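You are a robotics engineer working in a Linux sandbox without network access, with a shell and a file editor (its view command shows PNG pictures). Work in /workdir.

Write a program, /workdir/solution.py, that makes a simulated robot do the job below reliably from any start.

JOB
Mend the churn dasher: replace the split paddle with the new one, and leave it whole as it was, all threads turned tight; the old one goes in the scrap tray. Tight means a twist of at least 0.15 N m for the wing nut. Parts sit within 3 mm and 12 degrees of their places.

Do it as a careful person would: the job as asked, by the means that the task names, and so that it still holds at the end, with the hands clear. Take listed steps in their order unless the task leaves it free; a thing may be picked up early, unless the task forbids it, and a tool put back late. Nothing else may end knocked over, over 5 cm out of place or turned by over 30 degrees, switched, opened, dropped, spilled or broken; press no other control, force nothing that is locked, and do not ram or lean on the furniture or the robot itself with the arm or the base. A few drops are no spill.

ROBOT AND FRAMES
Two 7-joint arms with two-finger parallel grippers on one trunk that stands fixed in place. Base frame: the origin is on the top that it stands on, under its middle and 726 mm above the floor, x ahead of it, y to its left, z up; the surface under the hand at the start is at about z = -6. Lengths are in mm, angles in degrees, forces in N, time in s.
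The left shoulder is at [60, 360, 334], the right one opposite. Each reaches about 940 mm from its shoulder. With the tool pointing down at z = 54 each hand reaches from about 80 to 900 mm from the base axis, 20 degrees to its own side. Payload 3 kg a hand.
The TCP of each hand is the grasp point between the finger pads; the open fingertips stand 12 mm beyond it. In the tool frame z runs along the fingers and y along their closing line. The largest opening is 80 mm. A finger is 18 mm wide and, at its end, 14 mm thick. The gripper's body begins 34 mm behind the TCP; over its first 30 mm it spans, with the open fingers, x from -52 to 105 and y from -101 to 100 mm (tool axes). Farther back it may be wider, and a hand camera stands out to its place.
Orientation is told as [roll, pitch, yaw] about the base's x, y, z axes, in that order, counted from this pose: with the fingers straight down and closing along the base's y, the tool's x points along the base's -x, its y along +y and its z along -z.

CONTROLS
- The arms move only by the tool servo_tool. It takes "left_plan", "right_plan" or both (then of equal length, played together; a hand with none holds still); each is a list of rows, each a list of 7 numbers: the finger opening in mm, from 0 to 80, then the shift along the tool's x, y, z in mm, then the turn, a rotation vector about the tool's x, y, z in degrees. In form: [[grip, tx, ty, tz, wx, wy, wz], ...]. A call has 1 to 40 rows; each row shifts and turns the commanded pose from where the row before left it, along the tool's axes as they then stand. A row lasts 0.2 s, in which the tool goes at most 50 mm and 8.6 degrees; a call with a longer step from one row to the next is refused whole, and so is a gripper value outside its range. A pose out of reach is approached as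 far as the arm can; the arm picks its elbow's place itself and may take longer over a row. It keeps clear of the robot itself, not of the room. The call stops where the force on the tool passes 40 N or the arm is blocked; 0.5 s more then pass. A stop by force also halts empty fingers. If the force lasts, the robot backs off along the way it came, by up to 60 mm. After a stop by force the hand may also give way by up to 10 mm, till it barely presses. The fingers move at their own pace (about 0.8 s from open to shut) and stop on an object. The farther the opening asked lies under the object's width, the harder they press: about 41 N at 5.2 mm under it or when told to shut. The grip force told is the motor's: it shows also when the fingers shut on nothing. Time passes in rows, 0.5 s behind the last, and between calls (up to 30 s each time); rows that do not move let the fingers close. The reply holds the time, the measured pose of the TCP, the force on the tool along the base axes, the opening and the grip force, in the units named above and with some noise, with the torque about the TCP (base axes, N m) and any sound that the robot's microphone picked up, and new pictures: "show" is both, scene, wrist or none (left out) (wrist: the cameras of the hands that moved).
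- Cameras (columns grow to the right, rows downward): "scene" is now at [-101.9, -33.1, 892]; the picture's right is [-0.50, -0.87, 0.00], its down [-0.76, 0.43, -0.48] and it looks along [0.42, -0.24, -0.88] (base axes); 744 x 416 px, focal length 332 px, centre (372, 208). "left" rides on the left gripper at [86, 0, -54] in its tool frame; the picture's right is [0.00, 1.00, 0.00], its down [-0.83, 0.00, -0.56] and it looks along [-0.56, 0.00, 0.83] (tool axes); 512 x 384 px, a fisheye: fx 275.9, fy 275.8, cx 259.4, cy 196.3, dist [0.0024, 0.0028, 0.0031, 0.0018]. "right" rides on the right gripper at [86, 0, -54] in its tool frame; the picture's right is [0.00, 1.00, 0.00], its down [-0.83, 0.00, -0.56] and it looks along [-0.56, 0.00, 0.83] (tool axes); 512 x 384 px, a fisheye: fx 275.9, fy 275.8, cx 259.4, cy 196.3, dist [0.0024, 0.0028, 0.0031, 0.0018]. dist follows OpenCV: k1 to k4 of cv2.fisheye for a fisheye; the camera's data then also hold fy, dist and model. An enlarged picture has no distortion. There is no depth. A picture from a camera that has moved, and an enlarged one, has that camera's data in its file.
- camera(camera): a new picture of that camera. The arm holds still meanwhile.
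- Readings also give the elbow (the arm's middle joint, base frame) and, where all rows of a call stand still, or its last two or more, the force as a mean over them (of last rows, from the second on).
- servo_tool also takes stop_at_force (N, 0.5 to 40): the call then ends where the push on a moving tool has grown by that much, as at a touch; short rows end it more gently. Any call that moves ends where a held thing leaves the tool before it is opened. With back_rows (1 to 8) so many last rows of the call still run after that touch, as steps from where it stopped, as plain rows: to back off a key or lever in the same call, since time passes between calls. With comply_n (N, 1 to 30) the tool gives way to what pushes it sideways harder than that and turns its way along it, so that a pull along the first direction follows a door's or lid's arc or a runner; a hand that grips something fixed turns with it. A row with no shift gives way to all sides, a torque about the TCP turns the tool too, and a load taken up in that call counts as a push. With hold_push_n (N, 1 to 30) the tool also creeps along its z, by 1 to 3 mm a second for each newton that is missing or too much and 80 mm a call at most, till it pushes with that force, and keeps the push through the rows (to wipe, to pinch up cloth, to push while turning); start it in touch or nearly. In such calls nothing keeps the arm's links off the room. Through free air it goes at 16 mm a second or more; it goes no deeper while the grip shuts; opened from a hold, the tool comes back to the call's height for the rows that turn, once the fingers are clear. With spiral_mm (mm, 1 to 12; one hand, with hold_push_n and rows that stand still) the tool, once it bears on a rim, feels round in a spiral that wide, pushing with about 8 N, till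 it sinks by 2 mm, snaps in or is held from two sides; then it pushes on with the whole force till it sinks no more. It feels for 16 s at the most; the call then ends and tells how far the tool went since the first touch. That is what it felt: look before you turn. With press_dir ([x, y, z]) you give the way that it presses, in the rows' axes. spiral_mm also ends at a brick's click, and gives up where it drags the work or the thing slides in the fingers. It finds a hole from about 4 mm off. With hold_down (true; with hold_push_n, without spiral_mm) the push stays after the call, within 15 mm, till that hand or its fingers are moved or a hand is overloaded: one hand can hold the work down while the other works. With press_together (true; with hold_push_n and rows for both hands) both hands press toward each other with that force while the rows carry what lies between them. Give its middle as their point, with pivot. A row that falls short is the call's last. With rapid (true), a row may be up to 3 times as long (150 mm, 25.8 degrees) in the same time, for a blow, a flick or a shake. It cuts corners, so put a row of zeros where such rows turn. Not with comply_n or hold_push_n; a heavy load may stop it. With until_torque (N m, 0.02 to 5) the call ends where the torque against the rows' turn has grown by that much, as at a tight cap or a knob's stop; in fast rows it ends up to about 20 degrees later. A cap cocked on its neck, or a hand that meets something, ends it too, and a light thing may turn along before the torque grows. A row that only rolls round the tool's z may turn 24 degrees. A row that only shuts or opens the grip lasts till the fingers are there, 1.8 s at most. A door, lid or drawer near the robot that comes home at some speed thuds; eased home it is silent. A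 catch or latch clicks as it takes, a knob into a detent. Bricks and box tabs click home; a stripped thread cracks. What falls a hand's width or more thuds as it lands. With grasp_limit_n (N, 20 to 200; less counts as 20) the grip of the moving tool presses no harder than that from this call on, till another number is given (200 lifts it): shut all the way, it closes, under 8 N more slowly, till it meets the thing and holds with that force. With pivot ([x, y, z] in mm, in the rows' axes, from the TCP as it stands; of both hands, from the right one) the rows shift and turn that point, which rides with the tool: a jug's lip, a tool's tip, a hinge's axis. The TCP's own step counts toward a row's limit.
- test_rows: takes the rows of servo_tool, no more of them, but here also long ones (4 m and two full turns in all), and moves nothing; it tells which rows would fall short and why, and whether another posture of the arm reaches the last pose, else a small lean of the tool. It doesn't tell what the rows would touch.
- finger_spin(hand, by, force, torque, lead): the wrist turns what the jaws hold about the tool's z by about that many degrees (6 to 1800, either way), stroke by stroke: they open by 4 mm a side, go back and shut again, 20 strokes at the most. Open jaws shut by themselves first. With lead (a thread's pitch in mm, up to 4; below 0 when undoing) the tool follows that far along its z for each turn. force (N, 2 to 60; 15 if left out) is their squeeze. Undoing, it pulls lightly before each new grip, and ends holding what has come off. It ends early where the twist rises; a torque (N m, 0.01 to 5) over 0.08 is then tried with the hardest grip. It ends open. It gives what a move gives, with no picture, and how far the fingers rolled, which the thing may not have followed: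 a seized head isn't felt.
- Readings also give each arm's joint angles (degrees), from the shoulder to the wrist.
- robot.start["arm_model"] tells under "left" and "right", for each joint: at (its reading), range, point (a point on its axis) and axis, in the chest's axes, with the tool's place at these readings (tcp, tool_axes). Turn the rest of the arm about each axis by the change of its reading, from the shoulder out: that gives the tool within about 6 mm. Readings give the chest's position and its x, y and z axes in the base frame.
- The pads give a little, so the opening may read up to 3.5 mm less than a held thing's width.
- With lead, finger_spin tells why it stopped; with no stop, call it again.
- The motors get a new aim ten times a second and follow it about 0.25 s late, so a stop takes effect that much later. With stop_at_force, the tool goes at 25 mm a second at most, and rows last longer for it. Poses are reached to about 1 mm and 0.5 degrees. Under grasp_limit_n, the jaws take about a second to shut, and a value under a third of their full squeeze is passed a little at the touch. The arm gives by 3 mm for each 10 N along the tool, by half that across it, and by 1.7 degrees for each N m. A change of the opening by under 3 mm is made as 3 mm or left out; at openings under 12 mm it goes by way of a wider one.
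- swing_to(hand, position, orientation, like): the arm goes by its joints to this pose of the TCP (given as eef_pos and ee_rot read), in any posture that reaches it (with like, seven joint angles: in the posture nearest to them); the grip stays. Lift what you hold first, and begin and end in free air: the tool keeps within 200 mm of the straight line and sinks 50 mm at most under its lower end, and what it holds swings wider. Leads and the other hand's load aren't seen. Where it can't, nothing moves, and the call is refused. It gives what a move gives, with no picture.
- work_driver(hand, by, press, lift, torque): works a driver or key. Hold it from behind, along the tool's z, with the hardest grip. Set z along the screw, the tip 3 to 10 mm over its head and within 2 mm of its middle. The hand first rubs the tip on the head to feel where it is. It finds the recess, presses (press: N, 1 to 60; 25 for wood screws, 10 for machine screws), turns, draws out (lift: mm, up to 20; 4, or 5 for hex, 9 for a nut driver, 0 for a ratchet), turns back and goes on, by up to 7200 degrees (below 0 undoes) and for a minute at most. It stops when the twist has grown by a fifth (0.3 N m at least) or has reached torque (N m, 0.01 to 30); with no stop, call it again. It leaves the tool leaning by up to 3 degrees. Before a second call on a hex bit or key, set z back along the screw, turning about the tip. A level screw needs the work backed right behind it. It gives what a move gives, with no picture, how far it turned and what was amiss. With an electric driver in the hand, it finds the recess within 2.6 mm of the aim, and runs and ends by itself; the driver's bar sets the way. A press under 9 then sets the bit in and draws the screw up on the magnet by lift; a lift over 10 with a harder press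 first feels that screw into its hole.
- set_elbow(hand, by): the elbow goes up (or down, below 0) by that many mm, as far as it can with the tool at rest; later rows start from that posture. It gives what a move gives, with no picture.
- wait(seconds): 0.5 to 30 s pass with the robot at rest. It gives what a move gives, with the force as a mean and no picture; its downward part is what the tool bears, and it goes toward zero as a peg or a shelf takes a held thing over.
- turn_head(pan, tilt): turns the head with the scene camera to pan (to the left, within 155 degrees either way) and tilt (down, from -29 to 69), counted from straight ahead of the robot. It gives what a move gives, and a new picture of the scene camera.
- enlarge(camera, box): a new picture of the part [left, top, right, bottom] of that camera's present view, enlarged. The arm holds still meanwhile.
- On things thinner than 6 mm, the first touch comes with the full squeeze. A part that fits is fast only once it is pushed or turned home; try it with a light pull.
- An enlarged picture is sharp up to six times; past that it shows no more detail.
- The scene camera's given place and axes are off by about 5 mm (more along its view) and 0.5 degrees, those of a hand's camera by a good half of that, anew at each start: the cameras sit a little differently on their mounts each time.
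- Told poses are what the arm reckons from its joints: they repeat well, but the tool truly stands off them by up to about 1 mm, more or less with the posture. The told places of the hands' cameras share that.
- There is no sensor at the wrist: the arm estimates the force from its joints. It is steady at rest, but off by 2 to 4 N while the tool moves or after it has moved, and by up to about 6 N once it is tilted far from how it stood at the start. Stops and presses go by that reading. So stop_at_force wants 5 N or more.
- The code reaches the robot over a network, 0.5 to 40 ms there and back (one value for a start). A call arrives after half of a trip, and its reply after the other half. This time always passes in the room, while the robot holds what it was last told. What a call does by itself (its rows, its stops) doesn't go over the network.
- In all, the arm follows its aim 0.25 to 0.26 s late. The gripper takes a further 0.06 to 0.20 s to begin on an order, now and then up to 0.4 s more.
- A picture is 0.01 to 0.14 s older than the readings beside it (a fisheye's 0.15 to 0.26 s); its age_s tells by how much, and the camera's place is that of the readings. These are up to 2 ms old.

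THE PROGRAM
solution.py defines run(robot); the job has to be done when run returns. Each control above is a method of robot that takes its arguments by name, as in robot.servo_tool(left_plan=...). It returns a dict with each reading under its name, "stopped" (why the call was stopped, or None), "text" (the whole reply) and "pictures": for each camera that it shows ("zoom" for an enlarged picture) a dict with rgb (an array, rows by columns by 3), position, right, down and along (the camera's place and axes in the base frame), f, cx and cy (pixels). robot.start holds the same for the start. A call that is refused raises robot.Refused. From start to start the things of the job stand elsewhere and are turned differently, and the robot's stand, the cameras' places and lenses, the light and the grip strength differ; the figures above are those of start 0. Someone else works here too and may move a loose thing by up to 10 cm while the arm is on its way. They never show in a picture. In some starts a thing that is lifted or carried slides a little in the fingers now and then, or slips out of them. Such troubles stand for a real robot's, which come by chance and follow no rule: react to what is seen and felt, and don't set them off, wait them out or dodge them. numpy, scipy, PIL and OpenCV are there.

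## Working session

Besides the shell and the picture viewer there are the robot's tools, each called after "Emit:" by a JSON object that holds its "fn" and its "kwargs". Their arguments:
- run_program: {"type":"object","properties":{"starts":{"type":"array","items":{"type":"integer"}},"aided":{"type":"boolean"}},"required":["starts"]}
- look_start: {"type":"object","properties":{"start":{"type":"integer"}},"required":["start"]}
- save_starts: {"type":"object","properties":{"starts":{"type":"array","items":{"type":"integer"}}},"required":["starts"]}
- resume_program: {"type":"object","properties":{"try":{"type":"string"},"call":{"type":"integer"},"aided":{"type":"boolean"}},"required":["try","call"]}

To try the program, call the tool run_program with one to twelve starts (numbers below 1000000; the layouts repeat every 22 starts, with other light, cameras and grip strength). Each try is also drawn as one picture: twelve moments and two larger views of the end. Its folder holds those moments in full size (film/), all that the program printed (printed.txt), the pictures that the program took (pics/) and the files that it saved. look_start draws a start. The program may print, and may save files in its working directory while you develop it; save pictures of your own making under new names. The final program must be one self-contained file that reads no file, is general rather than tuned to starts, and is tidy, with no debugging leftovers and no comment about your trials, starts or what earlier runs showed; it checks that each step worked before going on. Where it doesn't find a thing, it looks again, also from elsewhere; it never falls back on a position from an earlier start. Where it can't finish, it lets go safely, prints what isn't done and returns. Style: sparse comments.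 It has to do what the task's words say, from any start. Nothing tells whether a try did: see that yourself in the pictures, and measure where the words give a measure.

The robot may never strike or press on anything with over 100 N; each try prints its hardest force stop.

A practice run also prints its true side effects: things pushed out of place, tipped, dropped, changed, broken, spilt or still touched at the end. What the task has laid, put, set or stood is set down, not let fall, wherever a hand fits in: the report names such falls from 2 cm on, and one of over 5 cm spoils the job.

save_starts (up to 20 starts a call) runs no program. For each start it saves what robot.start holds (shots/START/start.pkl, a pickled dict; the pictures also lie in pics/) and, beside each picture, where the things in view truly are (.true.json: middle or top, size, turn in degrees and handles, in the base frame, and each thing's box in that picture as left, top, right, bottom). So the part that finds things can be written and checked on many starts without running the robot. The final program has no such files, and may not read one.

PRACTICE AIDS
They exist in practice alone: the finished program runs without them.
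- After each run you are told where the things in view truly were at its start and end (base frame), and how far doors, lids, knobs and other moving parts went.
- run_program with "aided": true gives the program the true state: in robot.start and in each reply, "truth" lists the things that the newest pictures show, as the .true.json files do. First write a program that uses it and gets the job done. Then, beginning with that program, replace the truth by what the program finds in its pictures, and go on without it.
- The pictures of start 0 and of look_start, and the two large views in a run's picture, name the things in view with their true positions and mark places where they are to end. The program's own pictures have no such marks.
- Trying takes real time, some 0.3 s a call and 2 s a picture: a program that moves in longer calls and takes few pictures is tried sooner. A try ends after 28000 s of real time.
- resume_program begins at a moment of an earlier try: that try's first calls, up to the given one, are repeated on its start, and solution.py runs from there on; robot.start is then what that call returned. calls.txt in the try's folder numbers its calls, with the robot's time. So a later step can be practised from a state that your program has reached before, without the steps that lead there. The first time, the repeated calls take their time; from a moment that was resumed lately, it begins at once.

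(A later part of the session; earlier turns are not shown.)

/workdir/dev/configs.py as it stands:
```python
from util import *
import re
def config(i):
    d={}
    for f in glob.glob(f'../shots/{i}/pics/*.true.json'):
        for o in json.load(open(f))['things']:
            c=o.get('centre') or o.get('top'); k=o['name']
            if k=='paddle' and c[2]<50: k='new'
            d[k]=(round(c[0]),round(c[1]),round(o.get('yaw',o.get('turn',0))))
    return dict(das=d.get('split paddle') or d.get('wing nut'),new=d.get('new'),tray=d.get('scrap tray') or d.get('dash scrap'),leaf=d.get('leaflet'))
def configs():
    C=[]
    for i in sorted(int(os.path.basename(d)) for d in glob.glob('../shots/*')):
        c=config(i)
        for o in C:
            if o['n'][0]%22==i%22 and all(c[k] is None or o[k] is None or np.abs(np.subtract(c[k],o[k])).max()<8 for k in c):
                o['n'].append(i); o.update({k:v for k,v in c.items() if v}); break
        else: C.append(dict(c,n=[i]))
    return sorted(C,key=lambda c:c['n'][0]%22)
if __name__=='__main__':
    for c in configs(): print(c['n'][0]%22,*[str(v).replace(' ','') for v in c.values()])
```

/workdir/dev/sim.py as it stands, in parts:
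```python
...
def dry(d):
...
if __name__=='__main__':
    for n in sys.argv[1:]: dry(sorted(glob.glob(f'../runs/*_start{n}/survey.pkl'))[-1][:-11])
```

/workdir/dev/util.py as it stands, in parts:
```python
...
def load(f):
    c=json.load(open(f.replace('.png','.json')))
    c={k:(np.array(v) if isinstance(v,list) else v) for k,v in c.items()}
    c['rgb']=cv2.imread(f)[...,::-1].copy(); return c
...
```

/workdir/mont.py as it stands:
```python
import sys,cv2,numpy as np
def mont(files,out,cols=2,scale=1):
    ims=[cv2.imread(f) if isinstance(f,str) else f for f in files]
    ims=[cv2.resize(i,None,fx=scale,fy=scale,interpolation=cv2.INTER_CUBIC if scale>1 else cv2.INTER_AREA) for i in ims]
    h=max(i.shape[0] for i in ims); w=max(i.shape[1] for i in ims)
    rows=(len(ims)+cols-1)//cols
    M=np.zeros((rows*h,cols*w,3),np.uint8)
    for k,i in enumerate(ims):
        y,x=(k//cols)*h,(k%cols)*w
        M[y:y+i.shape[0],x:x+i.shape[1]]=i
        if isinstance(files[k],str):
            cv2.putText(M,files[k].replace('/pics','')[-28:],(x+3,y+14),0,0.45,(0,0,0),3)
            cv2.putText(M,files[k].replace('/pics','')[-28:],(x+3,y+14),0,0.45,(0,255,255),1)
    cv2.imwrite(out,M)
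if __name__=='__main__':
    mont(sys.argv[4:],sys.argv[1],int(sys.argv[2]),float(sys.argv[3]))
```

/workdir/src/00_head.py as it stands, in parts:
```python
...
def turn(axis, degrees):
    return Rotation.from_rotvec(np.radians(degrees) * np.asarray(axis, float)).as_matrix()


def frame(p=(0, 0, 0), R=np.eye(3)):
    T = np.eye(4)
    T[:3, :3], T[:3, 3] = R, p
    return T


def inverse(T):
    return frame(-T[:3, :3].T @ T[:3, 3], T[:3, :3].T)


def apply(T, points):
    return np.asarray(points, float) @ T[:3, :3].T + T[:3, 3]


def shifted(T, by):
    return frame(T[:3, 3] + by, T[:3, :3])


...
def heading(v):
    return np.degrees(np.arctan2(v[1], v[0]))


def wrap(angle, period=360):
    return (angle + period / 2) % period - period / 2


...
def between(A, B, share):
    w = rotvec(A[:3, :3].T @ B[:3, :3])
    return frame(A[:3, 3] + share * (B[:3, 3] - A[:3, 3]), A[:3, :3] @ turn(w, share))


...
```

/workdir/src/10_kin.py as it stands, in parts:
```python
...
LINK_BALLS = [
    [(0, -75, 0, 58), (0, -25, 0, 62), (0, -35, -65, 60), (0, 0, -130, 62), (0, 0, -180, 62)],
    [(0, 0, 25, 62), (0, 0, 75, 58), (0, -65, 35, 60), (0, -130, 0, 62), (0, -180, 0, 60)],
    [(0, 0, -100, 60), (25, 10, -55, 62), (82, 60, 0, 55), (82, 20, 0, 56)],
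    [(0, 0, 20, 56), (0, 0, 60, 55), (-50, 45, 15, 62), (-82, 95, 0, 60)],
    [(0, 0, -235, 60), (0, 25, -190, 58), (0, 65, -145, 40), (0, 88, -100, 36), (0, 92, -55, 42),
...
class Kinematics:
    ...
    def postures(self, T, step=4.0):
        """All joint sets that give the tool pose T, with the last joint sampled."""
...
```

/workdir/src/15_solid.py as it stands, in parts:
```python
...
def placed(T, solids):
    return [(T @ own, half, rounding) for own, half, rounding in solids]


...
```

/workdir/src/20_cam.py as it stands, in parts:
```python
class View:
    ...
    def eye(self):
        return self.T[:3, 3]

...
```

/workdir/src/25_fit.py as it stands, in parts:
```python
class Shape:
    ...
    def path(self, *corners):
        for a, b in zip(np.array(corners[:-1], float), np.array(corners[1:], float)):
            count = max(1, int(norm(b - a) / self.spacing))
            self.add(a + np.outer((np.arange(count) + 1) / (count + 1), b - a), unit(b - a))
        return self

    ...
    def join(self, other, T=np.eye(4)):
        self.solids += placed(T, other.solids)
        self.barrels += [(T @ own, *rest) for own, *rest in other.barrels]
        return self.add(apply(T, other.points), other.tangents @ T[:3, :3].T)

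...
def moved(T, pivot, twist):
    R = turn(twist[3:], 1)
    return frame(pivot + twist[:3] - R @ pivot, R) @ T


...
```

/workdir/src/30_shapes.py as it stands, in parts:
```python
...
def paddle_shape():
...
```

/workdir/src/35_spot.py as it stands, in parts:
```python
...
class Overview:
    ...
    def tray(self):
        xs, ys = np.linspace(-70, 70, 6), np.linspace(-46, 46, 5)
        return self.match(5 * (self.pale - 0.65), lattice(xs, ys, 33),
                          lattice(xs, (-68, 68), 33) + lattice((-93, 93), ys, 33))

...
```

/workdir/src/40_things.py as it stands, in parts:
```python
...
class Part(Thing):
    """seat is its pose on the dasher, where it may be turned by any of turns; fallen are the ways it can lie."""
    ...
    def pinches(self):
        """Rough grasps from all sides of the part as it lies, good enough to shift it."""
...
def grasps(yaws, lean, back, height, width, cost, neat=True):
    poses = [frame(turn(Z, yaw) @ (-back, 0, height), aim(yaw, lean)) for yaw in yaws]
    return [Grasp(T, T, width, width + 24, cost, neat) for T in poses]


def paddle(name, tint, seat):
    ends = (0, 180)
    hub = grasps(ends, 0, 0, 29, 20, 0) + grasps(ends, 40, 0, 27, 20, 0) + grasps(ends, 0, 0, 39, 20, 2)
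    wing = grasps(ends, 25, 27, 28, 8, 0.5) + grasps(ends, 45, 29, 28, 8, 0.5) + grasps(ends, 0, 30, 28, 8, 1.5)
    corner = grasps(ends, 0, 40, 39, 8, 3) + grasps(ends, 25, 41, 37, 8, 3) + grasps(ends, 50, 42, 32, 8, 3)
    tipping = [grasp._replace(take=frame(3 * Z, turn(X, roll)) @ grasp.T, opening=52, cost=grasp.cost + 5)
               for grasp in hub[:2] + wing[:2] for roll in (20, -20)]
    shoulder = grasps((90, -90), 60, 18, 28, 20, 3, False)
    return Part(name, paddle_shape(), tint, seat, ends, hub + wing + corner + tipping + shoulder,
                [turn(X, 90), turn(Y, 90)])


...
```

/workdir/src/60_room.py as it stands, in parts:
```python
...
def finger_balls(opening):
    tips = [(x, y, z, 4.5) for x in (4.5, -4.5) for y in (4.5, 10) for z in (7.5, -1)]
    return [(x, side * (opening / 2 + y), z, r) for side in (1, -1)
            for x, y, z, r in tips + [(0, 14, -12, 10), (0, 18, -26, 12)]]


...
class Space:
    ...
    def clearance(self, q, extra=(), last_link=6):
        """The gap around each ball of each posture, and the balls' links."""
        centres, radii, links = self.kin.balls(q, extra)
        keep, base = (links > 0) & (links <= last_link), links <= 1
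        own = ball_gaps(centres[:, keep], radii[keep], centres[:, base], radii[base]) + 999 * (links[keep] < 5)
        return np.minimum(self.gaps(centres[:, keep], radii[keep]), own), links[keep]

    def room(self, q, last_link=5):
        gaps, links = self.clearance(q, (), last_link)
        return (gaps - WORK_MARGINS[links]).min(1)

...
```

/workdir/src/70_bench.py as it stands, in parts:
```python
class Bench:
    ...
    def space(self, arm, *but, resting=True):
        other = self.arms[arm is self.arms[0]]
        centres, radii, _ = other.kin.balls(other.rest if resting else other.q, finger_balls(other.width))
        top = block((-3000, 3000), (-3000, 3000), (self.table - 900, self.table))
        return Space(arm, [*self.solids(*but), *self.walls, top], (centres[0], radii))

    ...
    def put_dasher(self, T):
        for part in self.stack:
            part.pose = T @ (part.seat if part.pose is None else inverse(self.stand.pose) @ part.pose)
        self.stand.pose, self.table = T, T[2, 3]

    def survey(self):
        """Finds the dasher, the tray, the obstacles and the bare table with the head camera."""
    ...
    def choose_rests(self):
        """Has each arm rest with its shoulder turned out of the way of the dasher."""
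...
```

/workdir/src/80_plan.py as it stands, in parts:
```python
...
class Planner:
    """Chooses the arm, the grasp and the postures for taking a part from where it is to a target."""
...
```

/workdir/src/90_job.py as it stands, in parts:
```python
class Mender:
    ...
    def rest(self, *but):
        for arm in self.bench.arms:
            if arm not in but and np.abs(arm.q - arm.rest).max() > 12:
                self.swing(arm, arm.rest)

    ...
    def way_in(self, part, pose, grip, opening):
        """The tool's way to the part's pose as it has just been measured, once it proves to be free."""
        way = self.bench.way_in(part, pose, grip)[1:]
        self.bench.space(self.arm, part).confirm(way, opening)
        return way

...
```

```bash
cd /workdir/dev; cat > sim2.py <<'E'
# offline dry run of the planner on worlds built from the true places
from sim import *
import sim
from configs import configs
g=vars(sim)
def world2(n):
    if n==28 or n in range(22,44) : return world0(sorted(glob.glob(f'../runs/*_start{n}/survey.pkl'))[-1][:-11])
    c=[c for c in configs() if n in c['n']][0]
    m=n%22+22
    if m==28: m=22
    b=world0(sorted(glob.glob(f'../runs/*_start{m}/survey.pkl'))[-1][:-11])
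    S=frame((*c['das'][:2],0),turn(Z,c['das'][2])); old=b.stand.pose.copy()
    if abs(wrap(heading(old[:3,0])-c['das'][2]))>90: S=S@frame(R=turn(Z,180))
    M=S@inverse(old)
    b.put_dasher(S)
    b.new.pose=frame((*c['new'][:2],0),turn(Z,c['new'][2])); b.tray.pose=frame((*c['tray'][:2],0),turn(Z,c['tray'][2]))
    b.leaflets=[M@T for T in b.leaflets]
    if n%22==6: b.leaflets=[frame((*c['leaf'][:2],0),turn(Z,c['leaf'][2]))]
    b.walls=placed(M,b.walls); b.spots[:,:2]=apply(M,b.spots*(1,1,0))[:,:2]
    b.choose_rests()
    for a in b.arms: a.q=a.rest.copy()
    return b
world0=sim.world
if __name__=='__main__':
    sim.world=lambda d: world2(int(d[5:]))
    for n in sys.argv[1:]:
        try: dry('start'+n)
        except Exception as e: print(n,'EXC',repr(e))
E
(OMP_NUM_THREADS=1 python3 sim2.py 11 21 107 140 122 114 4 14 > /tmp/a.txt &  OMP_NUM_THREADS=1 python3 sim2.py 120 19 16 1 12 7 6 10 > /tmp/b.txt; wait); cat /tmp/a.txt /tmp/b.txt
```

```text
11 8s [24, 24] | wing  r0 5 (2/82 2/29) | brass r45 5 (2/72 2/34) | upper r40 5 (2/36 1/33) | space r45 6 (1/31 2/40) | split r25 6 (2/49 4/119) | FAIL no hand can bring the new paddle to its place
21 9s [24, 87] | wing  l0 6 (2/83 2/32) | brass l45 6 (2/108 2/24) | upper l45 6 (1/24 1/32) | space l45 9 (4/140 2/46) | split l40 14 (4/164 3/144) | new p l40 7 (2/59 3/218) | space l45 5 (4/188 1/34) | upper l45 4 (1/52 1/25) | brass l45 3 (1/22 1/22) | wing  l0 3 (3/93 2/32)
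107 12s [24, 24] | wing  r0 5 (2/55 2/28) | brass r45 5 (3/140 2/39) | upper r40 5 (3/67 3/53) | space r45 6 (1/44 1/20) | split r45 8 (2/67 4/158) | new p r60 11 (1/42 2/22) | new p r25 6 (4/156 3/103) | space r45 5 (2/252 1/23) | upper r40 3 (1/44 3/54) | brass r45 3 (3/66 2/39) | wing  r0 3 (2/128 2/25)
140 0s [-16, 24] | FAIL no hand can turn the wing nut
122 5s [24, 24] | wing  r0 6 (2/62 2/32) | brass r45 7 (2/84 2/37) | upper r40 6 (3/148 2/45) | space r45 6 (2/45 1/40) | FAIL no hand can bring the split paddle to its place
114 10s [24, 24] | wing  l0 7 (3/110 1/44) | brass l45 6 (3/63 1/20) | upper l40 7 (2/28 2/47) | space l45 8 (1/44 1/38) | split l25 6 (3/55 2/59) | new p l25 5 (1/27 2/48) | space l45 5 (2/55 1/38) | upper l40 4 (1/44 2/44) | brass l45 3 (2/28 1/20) | wing  l0 4 (3/64 1/44)
4 14s [24, 68] | wing  l0 12 (3/115 2/42) | brass l45 6 (2/52 2/26) | upper l40 8 (2/34 2/78) | space l45 15 (2/74 5/143) | space r45 9 (r4+5/93 1/0) | split r25 6 (3/216 3/76) | new p r25 6 (3/164 2/232) | space r45 5 (4/203 3/73) | upper l40 6 (r4+2/78 2/40) | brass l45 4 (2/32 2/49) | wing  l0 10 (3/62 4/114)
14 13s [24, 66] | wing  l0 9 (3/109 2/55) | brass l45 7 (2/80 2/51) | upper l40 9 (2/53 3/61) | space l45 8 (2/48 1/20) | split l25 10 (1/30 7/227) | new p r0 11 (r5+2/78 2/188) | space l45 6 (r3+3/91 2/21) | upper l40 6 (2/37 2/47) | brass l45 4 (2/58 1/42) | wing  l0 6 (3/80 2/74)
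120 11s [24, 66] | wing  l0 7 (3/109 2/43) | brass l45 7 (2/45 3/95) | upper l45 8 (2/55 2/46) | space l45 7 (2/51 2/46) | split l45 8 (2/51 4/98) | new p l25 6 (2/50 2/48) | space l45 4 (2/51 1/36) | upper l40 4 (2/49 2/33) | brass l45 4 (1/32 2/37) | wing  l0 5 (3/60 3/97)
19 13s [24, 24] | wing  r0 5 (2/72 2/30) | brass r45 13 (3/111 9/322) | upper r0 6 (3/95 1/25) | space r45 7 (3/136 1/38) | split r40 9 (4/95 5/147) | new p l25 8 (r4+2/74 2/41) | space l45 4 (2/50 1/35) | upper r0 7 (r3+4/125 1/26) | brass r0 5 (2/160 2/36) | wing  r0 4 (2/45 2/29)
16 15s [24, 24] | wing  r0 5 (2/78 2/27) | brass r45 6 (2/96 2/32) | upper r0 7 (2/128 4/95) | space r45 7 (4/176 1/33) | split r40 10 (3/80 4/139) | new p l40 6 (r4+2/76 2/35) | space l45 5 (2/60 2/58) | upper r0 7 (r3+3/101 2/36) | brass r45 4 (2/136 2/43) | wing  r0 4 (2/70 2/23)
1 10s [24, 24] | wing  r0 6 (3/61 3/61) | brass r45 6 (3/112 2/48) | upper r40 7 (3/63 3/69) | space r45 7 (2/60 2/52) | split l40 11 (r3+3/105 4/98) | new p r0 14 (r3+3/97 2/224) | space r45 5 (5/171 2/68) | upper r40 4 (2/60 3/69) | brass r45 4 (2/51 2/50) | wing  r0 3 (2/96 2/61)
12 9s [24, 24] | wing  r0 5 (2/68 2/32) | brass r45 6 (3/128 2/41) | upper r25 5 (1/32 2/42) | space r45 7 (2/39 2/56) | split r45 9 (2/68 5/171) | new p r25 5 (2/200 1/32) | space r45 6 (5/220 3/112) | upper r25 4 (2/47 2/43) | brass r45 4 (1/34 1/41) | wing  r0 3 (3/116 2/26)
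7 10s [24, 24] | wing  r0 6 (2/74 2/54) | brass r45 8 (2/108 5/221) | upper l45 8 (r4+3/96 2/42) | space l45 8 (2/42 2/40) | split r25 13 (r3+2/177 3/207) | new p r25 8 (1/104 2/80) | space r45 5 (2/224 2/54) | upper l45 6 (r2+3/70 2/42) | brass l45 5 (2/51 1/43) | wing  r0 6 (r3+2/79 2/56)
6 20s [85, 24] | wing  l0 7 (3/93 2/47) | brass l45 9 (1/64 2/65) | upper l0 13 (4/112 6/187) | space l45 12 (6/192 4/161) | space l45 9 (1/0 1/0) | split l25 6 (4/135 2/156) | new p l25 10 (4/91 3/228) | space l45 7 (3/117 4/149) | upper l0 11 (5/203 6/172) | brass l45 6 (3/112 2/50) | wing  l0 4 (2/52 2/47)
10 11s [24, 24] | wing  l0 6 (3/104 2/41) | brass l45 6 (2/62 2/33) | upper l40 7 (2/50 2/26) | space l45 7 (2/40 1/40) | split l25 8 (2/55 3/118) | new p l25 6 (1/38 2/68) | space l45 4 (2/53 2/47) | upper l40 3 (3/72 2/26) | brass l45 4 (3/107 2/32) | wing  l0 5 (7/86 2/41)
```

```bash
cd /workdir/dev; cat > why2.py <<'E'
from sim2 import *
def why(b,part,grasps=None,flips=None):
    P=Planner(b,part)
    for k,(g,f) in enumerate(product(grasps or part.grasps,flips or part.flips)):
        poses=b.way_in(part,part.pose@f,g.take)
        if poses[-1][2,2]>-0.45 or abs(poses[-1][2,1])>0.4: continue
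        out=[]
        for arm in b.arms:
            sp=P.spaces[arm]
            balls=np.array(LINK_BALLS[-1]+finger_balls(g.opening),float)
            gaps=sp.gaps(np.array([apply(T,balls[:,:3]) for T in poses]),balls[:,3]).min(0); nb=len(LINK_BALLS[-1])
            q=arm.kin.postures(poses[-1])
            out.append('body %.1f(%d) fingers %.1f ik %d room %s ok %d'%(gaps[:nb].min(),gaps[:nb].argmin(),gaps[nb:].min(),len(q),len(q) and sp.room(q).max().round(),len(sp.postures(poses,g.opening)[0])))
        if gaps[:nb].min()>-6: print(poses[-1][:3,3].round(),'close',round(heading(poses[-1][:3,1])),'lean',round(np.degrees(np.arccos(-poses[-1][2,2]))),' | '.join(out))
if __name__=='__main__':
    b=world2(11); 
    for p in b.stack: p.pose=None
    why(b,b.new); print('pinches'); why(b,b.new,b.new.pinches(),[np.eye(4)])
E
python3 why2.py
```

```text
[84. 84. 39.] close -170 lean 0 body 0.3(10) fingers 27.0 ik 70 room 52.0 ok 0 | body 0.3(10) fingers 27.0 ik 42 room 33.0 ok 0
pinches
[79. 75. 26.] close -155 lean 48 body 0.7(10) fingers 13.1 ik 24 room -20.0 ok 0 | body 0.7(10) fingers 13.1 ik 38 room -20.0 ok 0
[95. 66. 26.] close -50 lean 0 body -4.4(18) fingers 14.0 ik 78 room 48.0 ok 0 | body -4.4(18) fingers 14.0 ik 40 room 45.0 ok 0
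[91. 73. 26.] close -35 lean 0 body -3.4(18) fingers 14.0 ik 76 room 49.0 ok 0 | body -3.4(18) fingers 14.0 ik 42 room 38.0 ok 0
[86. 77. 26.] close -20 lean 0 body -3.6(18) fingers 14.0 ik 76 room 47.0 ok 0 | body -3.6(18) fingers 14.0 ik 31 room 30.0 ok 0
[85. 77. 26.] close -5 lean 0 body -3.5(18) fingers 14.0 ik 71 room 46.0 ok 0 | body -3.5(18) fingers 14.0 ik 27 room 35.0 ok 0
[91. 45. 26.] close 175 lean 25 body -1.5(19) fingers 9.3 ik 60 room 20.0 ok 0 | body -1.5(19) fingers 9.3 ik 39 room 32.0 ok 0
```

```bash
cd /workdir && python3 - <<'E'
import sys; sys.path.insert(0,'dev'); from ed import *
sub('40_things',("""    tipping = [grasp._replace(take=frame(3 * Z, turn(X, roll)) @ grasp.T, opening=52, cost=grasp.cost + 5)
               for grasp in hub[:2] + wing[:2] for roll in (20, -20)]
""","""    tipping = [grasp._replace(take=frame(abs(roll) / 7 * Z, turn(X, roll)) @ grasp.T, opening=32 + abs(roll),
                              cost=grasp.cost + abs(roll) / 4)
               for grasp, roll in [*product(hub[:2] + wing[:2], (20, -20)), *product(corner[:2], (10, -10))]]
"""))
E
cd dev; cat > t30.py <<'E'
from why2 import *
b=world2(11)
for p in b.stack: p.pose=None
why(b,b.new)
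print('---140')
b=world2(140); P=Planner(b,b.nut); g=b.nut.grasps[0]
print([a.rest for a in b.arms])
for arm in b.arms:
  for spin in b.nut.turns:
    pose=b.nut.pose@spin; poses=b.way_in(b.nut,pose,g.T); poses += [moved(poses[-1], pose[:3, 3], np.r_[0, 0, 0, yaw * Z]) for yaw in (45, 92, 30, -30, -92)]
    sp=P.spaces[arm]; q=arm.kin.postures(poses[0]); q2=arm.kin.postures(poses[3])
    balls=np.array(LINK_BALLS[-1]+finger_balls(g.opening),float)
    gaps=sp.gaps(np.array([apply(T,balls[:,:3]) for T in poses]),balls[:,3]).min(0)
    print(arm.name,gaps.min().round(1),len(q),len(q2),len(q) and (sp.room(q).max().round(), q[sp.room(q).argmax()].round()))
print('---122')
b=world2(122)
for p in b.stack[1:]: p.pose=None
why(b,b.old)
E
python3 t30.py
```

```text
[84. 84. 39.] close -170 lean 0 body 0.3(10) fingers 27.0 ik 70 room 52.0 ok 0 | body 0.3(10) fingers 27.0 ik 42 room 33.0 ok 0
---140
[array([-16.57193978, -35.        ,   0.        ,  60.        ,   0.        , 110.        ,   0.        ]), array([ 24., -15.,   0.,  50.,   0., 110.,   0.])]
left 9.9 0 0 0
left 9.9 0 0 0
left 11.1 0 0 0
left 9.9 0 0 0
left 9.9 0 0 0
left 9.9 0 0 0
left 9.9 0 0 0
left 9.9 0 0 0
left 11.1 0 0 0
left 9.9 0 0 0
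left 9.9 0 0 0
left 9.9 0 0 0
right 9.9 16 13 (np.float64(-7.0), array([-125.,  -75., -111.,   39.,  -64.,   89.,   -1.]))
right 9.9 11 19 (np.float64(-8.0), array([ 58.,  69.,  53.,  40., -49.,  85., -33.]))
right 11.1 16 13 (np.float64(-7.0), array([ 55.,  75.,  69.,  39., -64.,  89., -61.]))
right 9.9 11 19 (np.float64(-8.0), array([ 58.,  69.,  53.,  40., -49.,  85., -93.]))
right 9.9 16 13 (np.float64(-7.0), array([  55.,   75.,   69.,   39.,  -64.,   89., -121.]))
right 9.9 11 19 (np.float64(-8.0), array([  58.,   69.,   53.,   40.,  -49.,   85., -153.]))
right 9.9 12 9 (np.float64(-7.0), array([  55.,   75.,   69.,   39.,  -64.,   89., -181.]))
right 9.9 0 0 0
right 11.1 10 9 (np.float64(-14.0), array([ 67.,  62.,  24.,  42., -22.,  79., 111.]))
right 9.9 11 19 (np.float64(-8.0), array([ 58.,  69.,  53.,  40., -49.,  85.,  87.]))
right 9.9 16 13 (np.float64(-7.0), array([ 55.,  75.,  69.,  39., -64.,  89.,  59.]))
right 9.9 11 19 (np.float64(-8.0), array([-122.,  -69., -127.,   40.,  -49.,   85.,   27.]))
---122
[231. 258. 119.] close -6 lean 0 body 2.0(10) fingers 18.0 ik 24 room 10.0 ok 0 | body 2.0(10) fingers 18.0 ik 20 room 72.0 ok 0
[231. 257. 117.] close -6 lean 25 body -4.7(10) fingers 16.8 ik 0 room 0 ok 0 | body -4.7(10) fingers 16.8 ik 24 room 100.0 ok 0
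[231. 256. 112.] close -6 lean 50 body -1.2(10) fingers 16.4 ik 33 room 107.0 ok 0 | body -1.2(10) fingers 16.4 ik 60 room 107.0 ok 0
[247. 324. 109.] close 174 lean 32 body 18.6(17) fingers 15.2 ik 0 room 0 ok 0 | body 18.6(17) fingers 15.2 ik 0 room 0 ok 0
[242. 270. 109.] close -6 lean 32 body 14.7(10) fingers 15.2 ik 20 room 67.0 ok 39 | body 14.7(10) fingers 15.2 ik 19 room 93.0 ok 13
[246. 337. 120.] close 174 lean 10 body 10.1(7) fingers 30.0 ik 0 room 0 ok 0 | body 5.8(17) fingers 30.0 ik 25 room 62.0 ok 18
[238. 258. 120.] close -6 lean 10 body 10.1(7) fingers 25.2 ik 0 room 0 ok 0 | body 10.1(7) fingers 25.2 ik 18 room 76.0 ok 15
[253. 296. 108.] close 84 lean 60 body 24.1(19) fingers 18.6 ik 61 room 102.0 ok 61 | body 24.1(19) fingers 18.6 ik 20 room 102.0 ok 24
```

```bash
cd /workdir; ls -t dev/e*.py | head -30; grep -l "test_rows" dev/*.py; grep -n "167\|147" dev/*.py | head; grep -n "ROBOT_SOLIDS = " -A5 src_bak_031/*.py
```

```text
dev/e20.py
dev/e17.py
dev/ed.py
dev/e16.py
dev/e15.py
dev/e14.py
dev/e13.py
dev/e12.py
dev/e11.py
dev/e10.py
dev/e9.py
dev/e8.py
dev/e7.py
dev/e6.py
dev/e5.py
dev/e4.py
dev/e3.py
dev/e2.py
dev/e1.py
dev/e1.py
dev/e11.py
dev/e12.py
dev/e14.py
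dev/e15.py
dev/e16.py
dev/e6.py
dev/e9.py
dev/t2.py:12:    ims.append(cv2.imread(f'../runs/012_start{i}/pics/007_zoom.png')[33:383,147:597])
dev/t7.py:32:print(hit(pic('167'),S,[(233,451),(261,451),(231,190),(268,190)],4))
dev/t7.py:33:print(hit(pic('167'),S,[(210,443),(285,443)],0))
src_bak_031/60_room.py:3:ROBOT_SOLIDS = [
src_bak_031/60_room.py-4-    drum(53, (-10, 50)), drum(36, (0, 92)), block((-95, 74), (-26, 26), (90, 108)),
src_bak_031/60_room.py-5-    drum(22, (100, 125), frame(-65 * X)), drum(25, (0, 800), frame((-2, 0, 100), turn(Y, -11.2))),
src_bak_031/60_room.py-6-    *[block((-100, 167), (y - 114, y + 114), (-10, 147)) for y in (360, -360)],
src_bak_031/60_room.py-7-]
src_bak_031/60_room.py-8-HEAD = block((-230, -70), (-80, 80), (820, 960))
```

```bash
cd /workdir; cat dev/e14.py dev/e15.py dev/e16.py | head -120; for d in runs/02[1-8]*; do echo $d; head -c 600 $d/printed.txt; done
```

```text
def run(robot):
    import pickle,re
    m=Mender(robot); b=m.bench
    for arm in b.arms:
        arm.swing((arm.q + arm.rest) / 2); arm.swing(arm.rest)
    b.survey(); b.table=-6
    L,R=b.arms
    rng=np.random.default_rng(1); data=[]
    for q in ([66.5,35,3.89,84.62,19.42,95.01,24.6],[50,0,0,120,0,60,0],[50,0,0,120,0,60,-90],[60,20,-30,110,30,60,0]):
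        m.travel(L,np.array(q,float))
        for k in range(22):
            goal=np.array([rng.uniform(-60,120),rng.uniform(-250,60),rng.uniform(20,600)]) if k%2 else np.array([rng.uniform(-60,0),rng.uniform(-60,60),rng.uniform(20,400)])
            d=(goal-L.T[:3,3]); n=40; d=d if norm(d)>300 else unit(d)*300
            step=[float(v) for v in (L.opening,*(L.T[:3,:3].T@d/n),0,0,0)]
            t=robot.test_rows(left_plan=[step]*n)['text']
            data.append((L.q,L.T,d,t))
    pickle.dump((data,R.q),open('probe.pkl','wb'))
def run(robot):
    import pickle,re
    m=Mender(robot); b=m.bench
    for arm in b.arms:
        arm.swing((arm.q + arm.rest) / 2); arm.swing(arm.rest)
    b.survey(); b.table=-6
    L,R=b.arms
    m.swing(R,np.array([-60,-15,0,50,0,110,0.])); R.rest=R.q
    for q in ([65,30,6,77,18,94,25],[65,30,6,50,18,94,25],[55,25,6,60,18,94,25],[75,20,6,60,18,94,25],[85,10,6,60,18,94,25],[65,30,-20,60,18,94,25],[65,30,30,60,18,94,25]):
        m.travel(L,np.array(q,float))
        F=L.kin.frames(L.q); step=inverse(L.T)@moved(L.T,L.kin.shoulder,np.r_[0,0,0,F[1][0,:3,2]])
        row=[float(v) for v in (L.opening,*step[:3,3],*rotvec(step[:3,:3]))]
        t=robot.test_rows(left_plan=[row]*40)['text']
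        mm=re.search(r'\(row (\d+)',t); qq=L.q; T=L.T
        for k in range(int(mm[1]) if mm else 40): T=T@step; qq=L.kin.follow(qq,T)[0][0]
        F=L.kin.frames(qq); c,r,l=L.kin.balls(qq); g=distance(c[0],ROBOT_SOLIDS[:3])-r
        log(qq.round(),F[3][0,:3,3].round(),F[4][0,:3,3].round(),T[:3,3].round(),int(g.min()),t[26:300])
def run(robot):
    import re
    R=Rotation.from_euler("xyz", robot.start["left_ee_rot"], degrees=True).as_matrix()@DOWN
    def probe():
        for k in range(6):
            for s in (1,-1):
                v=np.zeros(6); v[k]=s*(3 if k<3 else 1)
                row=[50.]+[float(x) for x in np.r_[R.T@v[:3],R.T@v[3:]]]
                t=robot.test_rows(left_plan=[row]*12)['text']
                log(k,s,t[:150])
    probe()
    for by in (30,-60):
        r=robot.set_elbow(hand='left',by=by); log(r['left_joint angles'],r['left_elbow'])
        log(robot.test_rows(left_plan=[[50.]+[float(x) for x in np.r_[R.T@(0,0,-4),0,0,0]]]*20)['text'][:200])
runs/021_start0
Trying again: the spacer found no footing.
Trying again: the spacer found no footing.
Stopped: the left arm finds no clear way. Not done: put the split paddle in the scrap tray, fit the new paddle, fit the spacer, fit the upper paddle, fit the brass collar, fit the wing nut, tighten the wing nut, check the dasher.
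runs/022_start0
runs/023_start0
runs/024_start14
runs/025_start0
runs/026_start0
Traceback (most recent call last):
  File "solution.py", line 1584, in run
    _run(Spy(robot))
    ~~~~^^^^^^^^^^^^
  File "solution.py", line 1539, in run
    m.travel(L,np.array(q,float))
    ~~~~~~~~^^^^^^^^^^^^^^^^^^^^^
  File "solution.py", line 1263, in travel
    self.swing(arm, goal)
    ~~~~~~~~~~^^^^^^^^^^^
  File "solution.py", line 1248, in swing
    for via in self.bruns/027_start0
runs/028_start0
Trying again: the scrap tray is not where it was.
Trying again: the brass collar is not where it was.
The dasher is mended and the split paddle is in the scrap tray.
```

```bash
cd /workdir && python3 - <<'E'
import sys; sys.path.insert(0,'dev'); from ed import *
between('40_things',"    corner = grasps(ends, 0, 40","    return Part(name, paddle_shape()","""    corner = [grasp for place in ((0, 40, 39), (25, 41, 37), (50, 42, 32), (68, 43, 29))
              for grasp in grasps(ends, *place, 8, 3)]
    shoulder, outward = grasps((90, -90), 60, 18, 28, 20, 3, False), grasps(ends, 0, -38, 36, 8, 3, False)
    tipping = [grasp._replace(take=frame(abs(roll) / 7 * Z, turn(X, roll)) @ grasp.T, opening=32 + abs(roll),
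                              cost=grasp.cost + abs(roll) / 4)
               for grasp, roll in [*product(hub[:2] + wing[:2], (20, -20)), *product(outward, (10, -10))]]
""")
E
cd dev; cat > t30.py <<'E'
from why2 import *
b=world2(11)
for p in b.stack: p.pose=None
why(b,b.new)
print('---140')
b=world2(140); g=b.nut.grasps[0]
for q1 in range(-60,61,15):
 for q2,q4 in ((-35,60),(-15,50)):
  b.arms[0].rest=np.array([q1,q2,0,q4,0,110,0.]); P=Planner(b,b.nut); arm=b.arms[1]; best=[]
  for spin in b.nut.turns:
    pose=b.nut.pose@spin; poses=b.way_in(b.nut,pose,g.T); poses += [moved(poses[-1], pose[:3, 3], np.r_[0, 0, 0, yaw * Z]) for yaw in (45, 92, 30, -30, -92)]
    sp=P.spaces[arm]; q=arm.kin.postures(poses[3])
    balls=np.array(LINK_BALLS[-1]+finger_balls(g.opening),float)
    gaps=sp.gaps(np.array([apply(T,balls[:,:3]) for T in poses]),balls[:,3]).min(0)
    if len(q): 
        gg,l=sp.clearance(q[[sp.room(q).argmax()]],(),5); best.append((sp.room(q).max().round(),l[gg[0].argmin()],gg.min().round()))
  print(q1,q2,gaps.min().round(1),max(best),b.space(b.arms[0]).room(b.arms[0].rest[None],6).round())
print('---122')
b=world2(122)
for p in b.stack[1:]: p.pose=None
why(b,b.old)
E
python3 t30.py
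```

```text
[84. 84. 39.] close -170 lean 0 body 0.3(10) fingers 27.0 ik 70 room 52.0 ok 0 | body 0.3(10) fingers 27.0 ik 42 room 33.0 ok 0
[78. 81. 37.] close 10 lean 10 body -3.0(18) fingers 17.7 ik 46 room 16.0 ok 0 | body -3.0(18) fingers 17.7 ik 29 room 10.0 ok 0
---140
-60 -35 -0.8 (np.float64(-54.0), np.int64(4), np.float64(-36.0)) [87.]
-60 -15 -0.8 (np.float64(-54.0), np.int64(4), np.float64(-36.0)) [115.]
-45 -35 6.6 (np.float64(-49.0), np.int64(4), np.float64(-31.0)) [102.]
-45 -15 6.6 (np.float64(-49.0), np.int64(4), np.float64(-31.0)) [115.]
-30 -35 9.9 (np.float64(-35.0), np.int64(4), np.float64(-17.0)) [115.]
-30 -15 9.9 (np.float64(-35.0), np.int64(4), np.float64(-17.0)) [115.]
-15 -35 9.9 (np.float64(-19.0), np.int64(4), np.float64(-1.0)) [115.]
-15 -15 9.9 (np.float64(-19.0), np.int64(4), np.float64(-1.0)) [115.]
0 -35 9.9 (np.float64(-11.0), np.int64(4), np.float64(7.0)) [115.]
0 -15 9.9 (np.float64(-11.0), np.int64(4), np.float64(7.0)) [115.]
15 -35 9.9 (np.float64(-5.0), np.int64(4), np.float64(13.0)) [115.]
15 -15 9.9 (np.float64(-5.0), np.int64(4), np.float64(13.0)) [115.]
30 -35 -5.5 (np.float64(-8.0), np.int64(4), np.float64(10.0)) [115.]
30 -15 -5.5 (np.float64(-8.0), np.int64(4), np.float64(10.0)) [115.]
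45 -35 -20.6 (np.float64(-14.0), np.int64(4), np.float64(4.0)) [115.]
45 -15 -20.6 (np.float64(-14.0), np.int64(4), np.float64(4.0)) [115.]
60 -35 -30.0 (np.float64(-26.0), np.int64(4), np.float64(-8.0)) [115.]
60 -15 -30.0 (np.float64(-26.0), np.int64(4), np.float64(-8.0)) [115.]
---122
[231. 258. 119.] close -6 lean 0 body 2.0(10) fingers 18.0 ik 24 room 10.0 ok 0 | body 2.0(10) fingers 18.0 ik 20 room 72.0 ok 0
[231. 257. 117.] close -6 lean 25 body -4.7(10) fingers 16.8 ik 0 room 0 ok 0 | body -4.7(10) fingers 16.8 ik 24 room 100.0 ok 0
[231. 256. 112.] close -6 lean 50 body -1.2(10) fingers 16.4 ik 33 room 107.0 ok 0 | body -1.2(10) fingers 16.4 ik 60 room 107.0 ok 0
[247. 324. 109.] close 174 lean 32 body 18.6(17) fingers 15.2 ik 0 room 0 ok 0 | body 18.6(17) fingers 15.2 ik 0 room 0 ok 0
[242. 270. 109.] close -6 lean 32 body 14.7(10) fingers 15.2 ik 20 room 67.0 ok 39 | body 14.7(10) fingers 15.2 ik 19 room 93.0 ok 13
[253. 296. 108.] close 84 lean 60 body 24.1(19) fingers 18.6 ik 61 room 102.0 ok 61 | body 24.1(19) fingers 18.6 ik 20 room 102.0 ok 24
```

```bash
cd /workdir/dev; cat > t31.py <<'E'
from why2 import *
b=world2(11)
for p in b.stack: p.pose=None
for dz in (-4,-10,5):
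  b.put_dasher(shifted(b.stand.pose,(dz-b.table)*Z)); b.new.pose[2,3]=dz
  P=Planner(b,b.new); out=[]
  for back,h,lean,roll,skew in product((0,22,30,38,42,-22,-30,-38,-42),(30,35,39),(-25,-12,0,12,25,40),(0,10,-10,20,-20),(0,12,-12)):
    for g in grasps((0,180),lean,back,h,8,0):
        take=frame(abs(roll)/7*Z,turn(X,roll))@frame(g.T[:3,3],turn(Z,skew)@g.T[:3,:3])
        poses=b.way_in(b.new,b.new.pose,take); sp=P.spaces[b.arms[1]]
        balls=np.array(LINK_BALLS[-1],float)
        gap=sp.gaps(np.array([apply(T,balls[:,:3]) for T in poses]),balls[:,3]).min()
        if gap>3: out.append((round(gap,1),back,h,lean,roll,skew,poses))
  print(dz,len(out))
  for sk in (0,1):
    for o in sorted([o for o in out if (o[5]!=0)==sk],key=lambda o:-o[0])[:7]: print(o[:6],[len(P.spaces[a].postures(o[6],40)[0]) for a in b.arms])
E
python3 t31.py
```

```text
-4 103
(np.float64(18.7), -42, 39, -25, 20, 0) [0, 0]
(np.float64(18.5), -42, 35, -25, 20, 0) [0, 0]
(np.float64(18.3), -42, 30, -25, 20, 0) [0, 0]
(np.float64(16.0), 42, 39, 40, 20, 0) [0, 0]
(np.float64(14.7), -38, 39, -25, 20, 0) [0, 0]
(np.float64(14.6), -38, 35, -25, 20, 0) [0, 0]
(np.float64(14.4), -38, 30, -25, 20, 0) [0, 0]
(np.float64(23.9), -42, 39, -25, 20, -12) [1, 0]
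(np.float64(23.2), -38, 30, -25, 20, -12) [1, 0]
(np.float64(22.9), -38, 35, -25, 20, -12) [2, 0]
(np.float64(22.7), -38, 39, -25, 20, -12) [2, 0]
(np.float64(22.7), -42, 35, -25, 20, -12) [1, 0]
(np.float64(21.2), -42, 30, -25, 20, -12) [0, 0]
(np.float64(15.3), -30, 30, -25, 20, -12) [3, 0]
-10 88
(np.float64(18.7), -42, 39, -25, 20, 0) [0, 0]
(np.float64(18.5), -42, 35, -25, 20, 0) [0, 0]
(np.float64(18.3), -42, 30, -25, 20, 0) [0, 0]
(np.float64(14.7), -38, 39, -25, 20, 0) [0, 0]
(np.float64(14.6), -38, 35, -25, 20, 0) [0, 0]
(np.float64(14.4), -38, 30, -25, 20, 0) [0, 0]
(np.float64(11.5), 42, 39, 40, 20, 0) [0, 0]
(np.float64(23.9), -42, 39, -25, 20, -12) [0, 0]
(np.float64(23.3), -38, 30, -25, 20, -12) [1, 0]
(np.float64(22.9), -38, 35, -25, 20, -12) [1, 0]
(np.float64(22.7), -38, 39, -25, 20, -12) [1, 0]
(np.float64(22.7), -42, 35, -25, 20, -12) [0, 0]
(np.float64(21.2), -42, 30, -25, 20, -12) [0, 0]
(np.float64(15.4), -30, 30, -25, 20, -12) [3, 0]
5 149
(np.float64(19.7), -42, 39, -25, 20, 0) [0, 0]
(np.float64(19.6), 42, 39, 40, 20, 0) [0, 0]
(np.float64(19.1), 38, 39, 40, 20, 0) [0, 0]
(np.float64(18.9), -42, 35, -25, 20, 0) [0, 0]
(np.float64(18.3), 42, 35, 40, 20, 0) [0, 0]
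(np.float64(18.3), -42, 30, -25, 20, 0) [0, 0]
(np.float64(17.7), 30, 39, 40, 20, 0) [0, 0]
(np.float64(23.9), -42, 39, -25, 20, -12) [3, 0]
(np.float64(23.2), -38, 30, -25, 20, -12) [2, 0]
(np.float64(22.9), -38, 35, -25, 20, -12) [3, 0]
(np.float64(22.8), -38, 39, -25, 20, -12) [3, 0]
(np.float64(22.7), -42, 35, -25, 20, -12) [2, 0]
(np.float64(21.2), -42, 30, -25, 20, -12) [2, 0]
(np.float64(16.8), 38, 39, 40, 20, -12) [0, 0]
```

```bash
cd /workdir/dev; sed -i 's/^  for sk in (0,1):/  out=[o+([len(P.spaces[a].postures(o[6],40)[0]) for a in b.arms],) for o in out]; out=[o for o in out if max(o[7])>4]\n  for sk in (0,1):/' t31.py; python3 t31.py; python3 - <<'E'
from util import *
zs={}
for i in sorted(int(os.path.basename(d)) for d in glob.glob('../shots/*')):
    t=json.load(open(f'../shots/{i}/pics/000_scene.true.json'))['things']
    z=min(o['foot_top_z'][0] for o in t if 'foot_top_z' in o); zs.setdefault(i%22,[]).append(z)
print(zs)
E
```

```text
-4 103
(np.float64(7.4), -30, 39, -25, 10, 0) [5, 0]
(np.float64(7.4), -42, 39, -12, 10, 0) [6, 0]
(np.float64(5.7), -38, 30, -12, 10, 0) [6, 0]
(np.float64(4.4), -22, 39, -25, 10, 0) [5, 0]
(np.float64(14.0), -42, 39, -12, 10, -12) [6, 0]
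(np.float64(10.9), -42, 30, -12, 10, -12) [9, 0]
(np.float64(10.3), -22, 35, -25, 10, -12) [15, 2]
(np.float64(10.2), -22, 39, -25, 10, -12) [16, 2]
(np.float64(10.2), -38, 35, -12, 10, -12) [7, 0]
(np.float64(10.0), -38, 39, -12, 10, -12) [6, 0]
(np.float64(9.4), -22, 30, -25, 10, -12) [15, 2]
-10 88
(np.float64(5.3), -38, 35, -12, 10, 0) [6, 0]
(np.float64(14.1), -42, 35, -12, 10, -12) [8, 0]
(np.float64(10.9), -42, 30, -12, 10, -12) [10, 0]
(np.float64(10.4), -38, 30, -12, 10, -12) [11, 0]
(np.float64(10.3), -22, 35, -25, 10, -12) [15, 2]
(np.float64(10.2), -22, 39, -25, 10, -12) [15, 2]
(np.float64(9.4), -22, 30, -25, 10, -12) [14, 2]
(np.float64(7.0), -30, 39, -25, 10, -12) [6, 2]
5 149
(np.float64(10.2), 22, 39, 25, 10, 0) [9, 0]
(np.float64(10.2), -22, 39, -25, 10, 0) [5, 0]
(np.float64(9.5), -38, 39, -12, 10, 0) [9, 0]
(np.float64(9.0), -38, 35, -12, 10, 0) [5, 0]
(np.float64(8.0), -22, 35, -25, 10, 0) [5, 0]
(np.float64(7.4), 22, 35, 25, 10, 0) [9, 0]
(np.float64(7.4), 30, 39, 25, 10, 0) [7, 1]
(np.float64(14.2), -42, 39, -12, 10, -12) [13, 0]
(np.float64(14.1), -42, 35, -12, 10, -12) [19, 0]
(np.float64(12.1), 42, 39, 40, 20, 12) [0, 6]
(np.float64(10.9), -22, 39, -25, 10, -12) [14, 2]
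(np.float64(10.9), -42, 30, -12, 10, -12) [7, 0]
(np.float64(10.4), -22, 35, -25, 10, -12) [15, 2]
(np.float64(10.3), -38, 30, -12, 10, -12) [6, 0]
{0: [-6.0, -10.0, -3.0, -7.0], 1: [-6.0, -7.0, -1.0, -3.0], 2: [-3.0, -9.0, -7.0, -9.0], 3: [-5.0, -4.0, -2.0, -2.0], 4: [-10.0, 0.0, -8.0, -6.0], 5: [-2.0, -7.0, -8.0, -4.0], 6: [-6.0, -6.0, -2.0], 7: [-1.0, -7.0, -8.0], 8: [-6.0, -6.0, -3.0], 9: [-1.0, -1.0, -6.0], 10: [0.0, -7.0, -8.0], 11: [-4.0, -8.0, 0.0], 12: [-1.0, -3.0, -9.0, -7.0], 13: [-7.0, 0.0, -8.0, -9.0], 14: [-1.0, -5.0, -6.0, -9.0], 15: [-1.0, -2.0, -2.0, -4.0], 16: [-5.0, 0.0, -6.0, -1.0], 17: [0.0, -9.0, -4.0, -5.0], 18: [-4.0, -4.0, -4.0, -9.0], 19: [-4.0, -1.0, -3.0, -6.0], 20: [-4.0, -9.0, -10.0, -8.0], 21: [-4.0, -2.0, -8.0, -6.0]}
```

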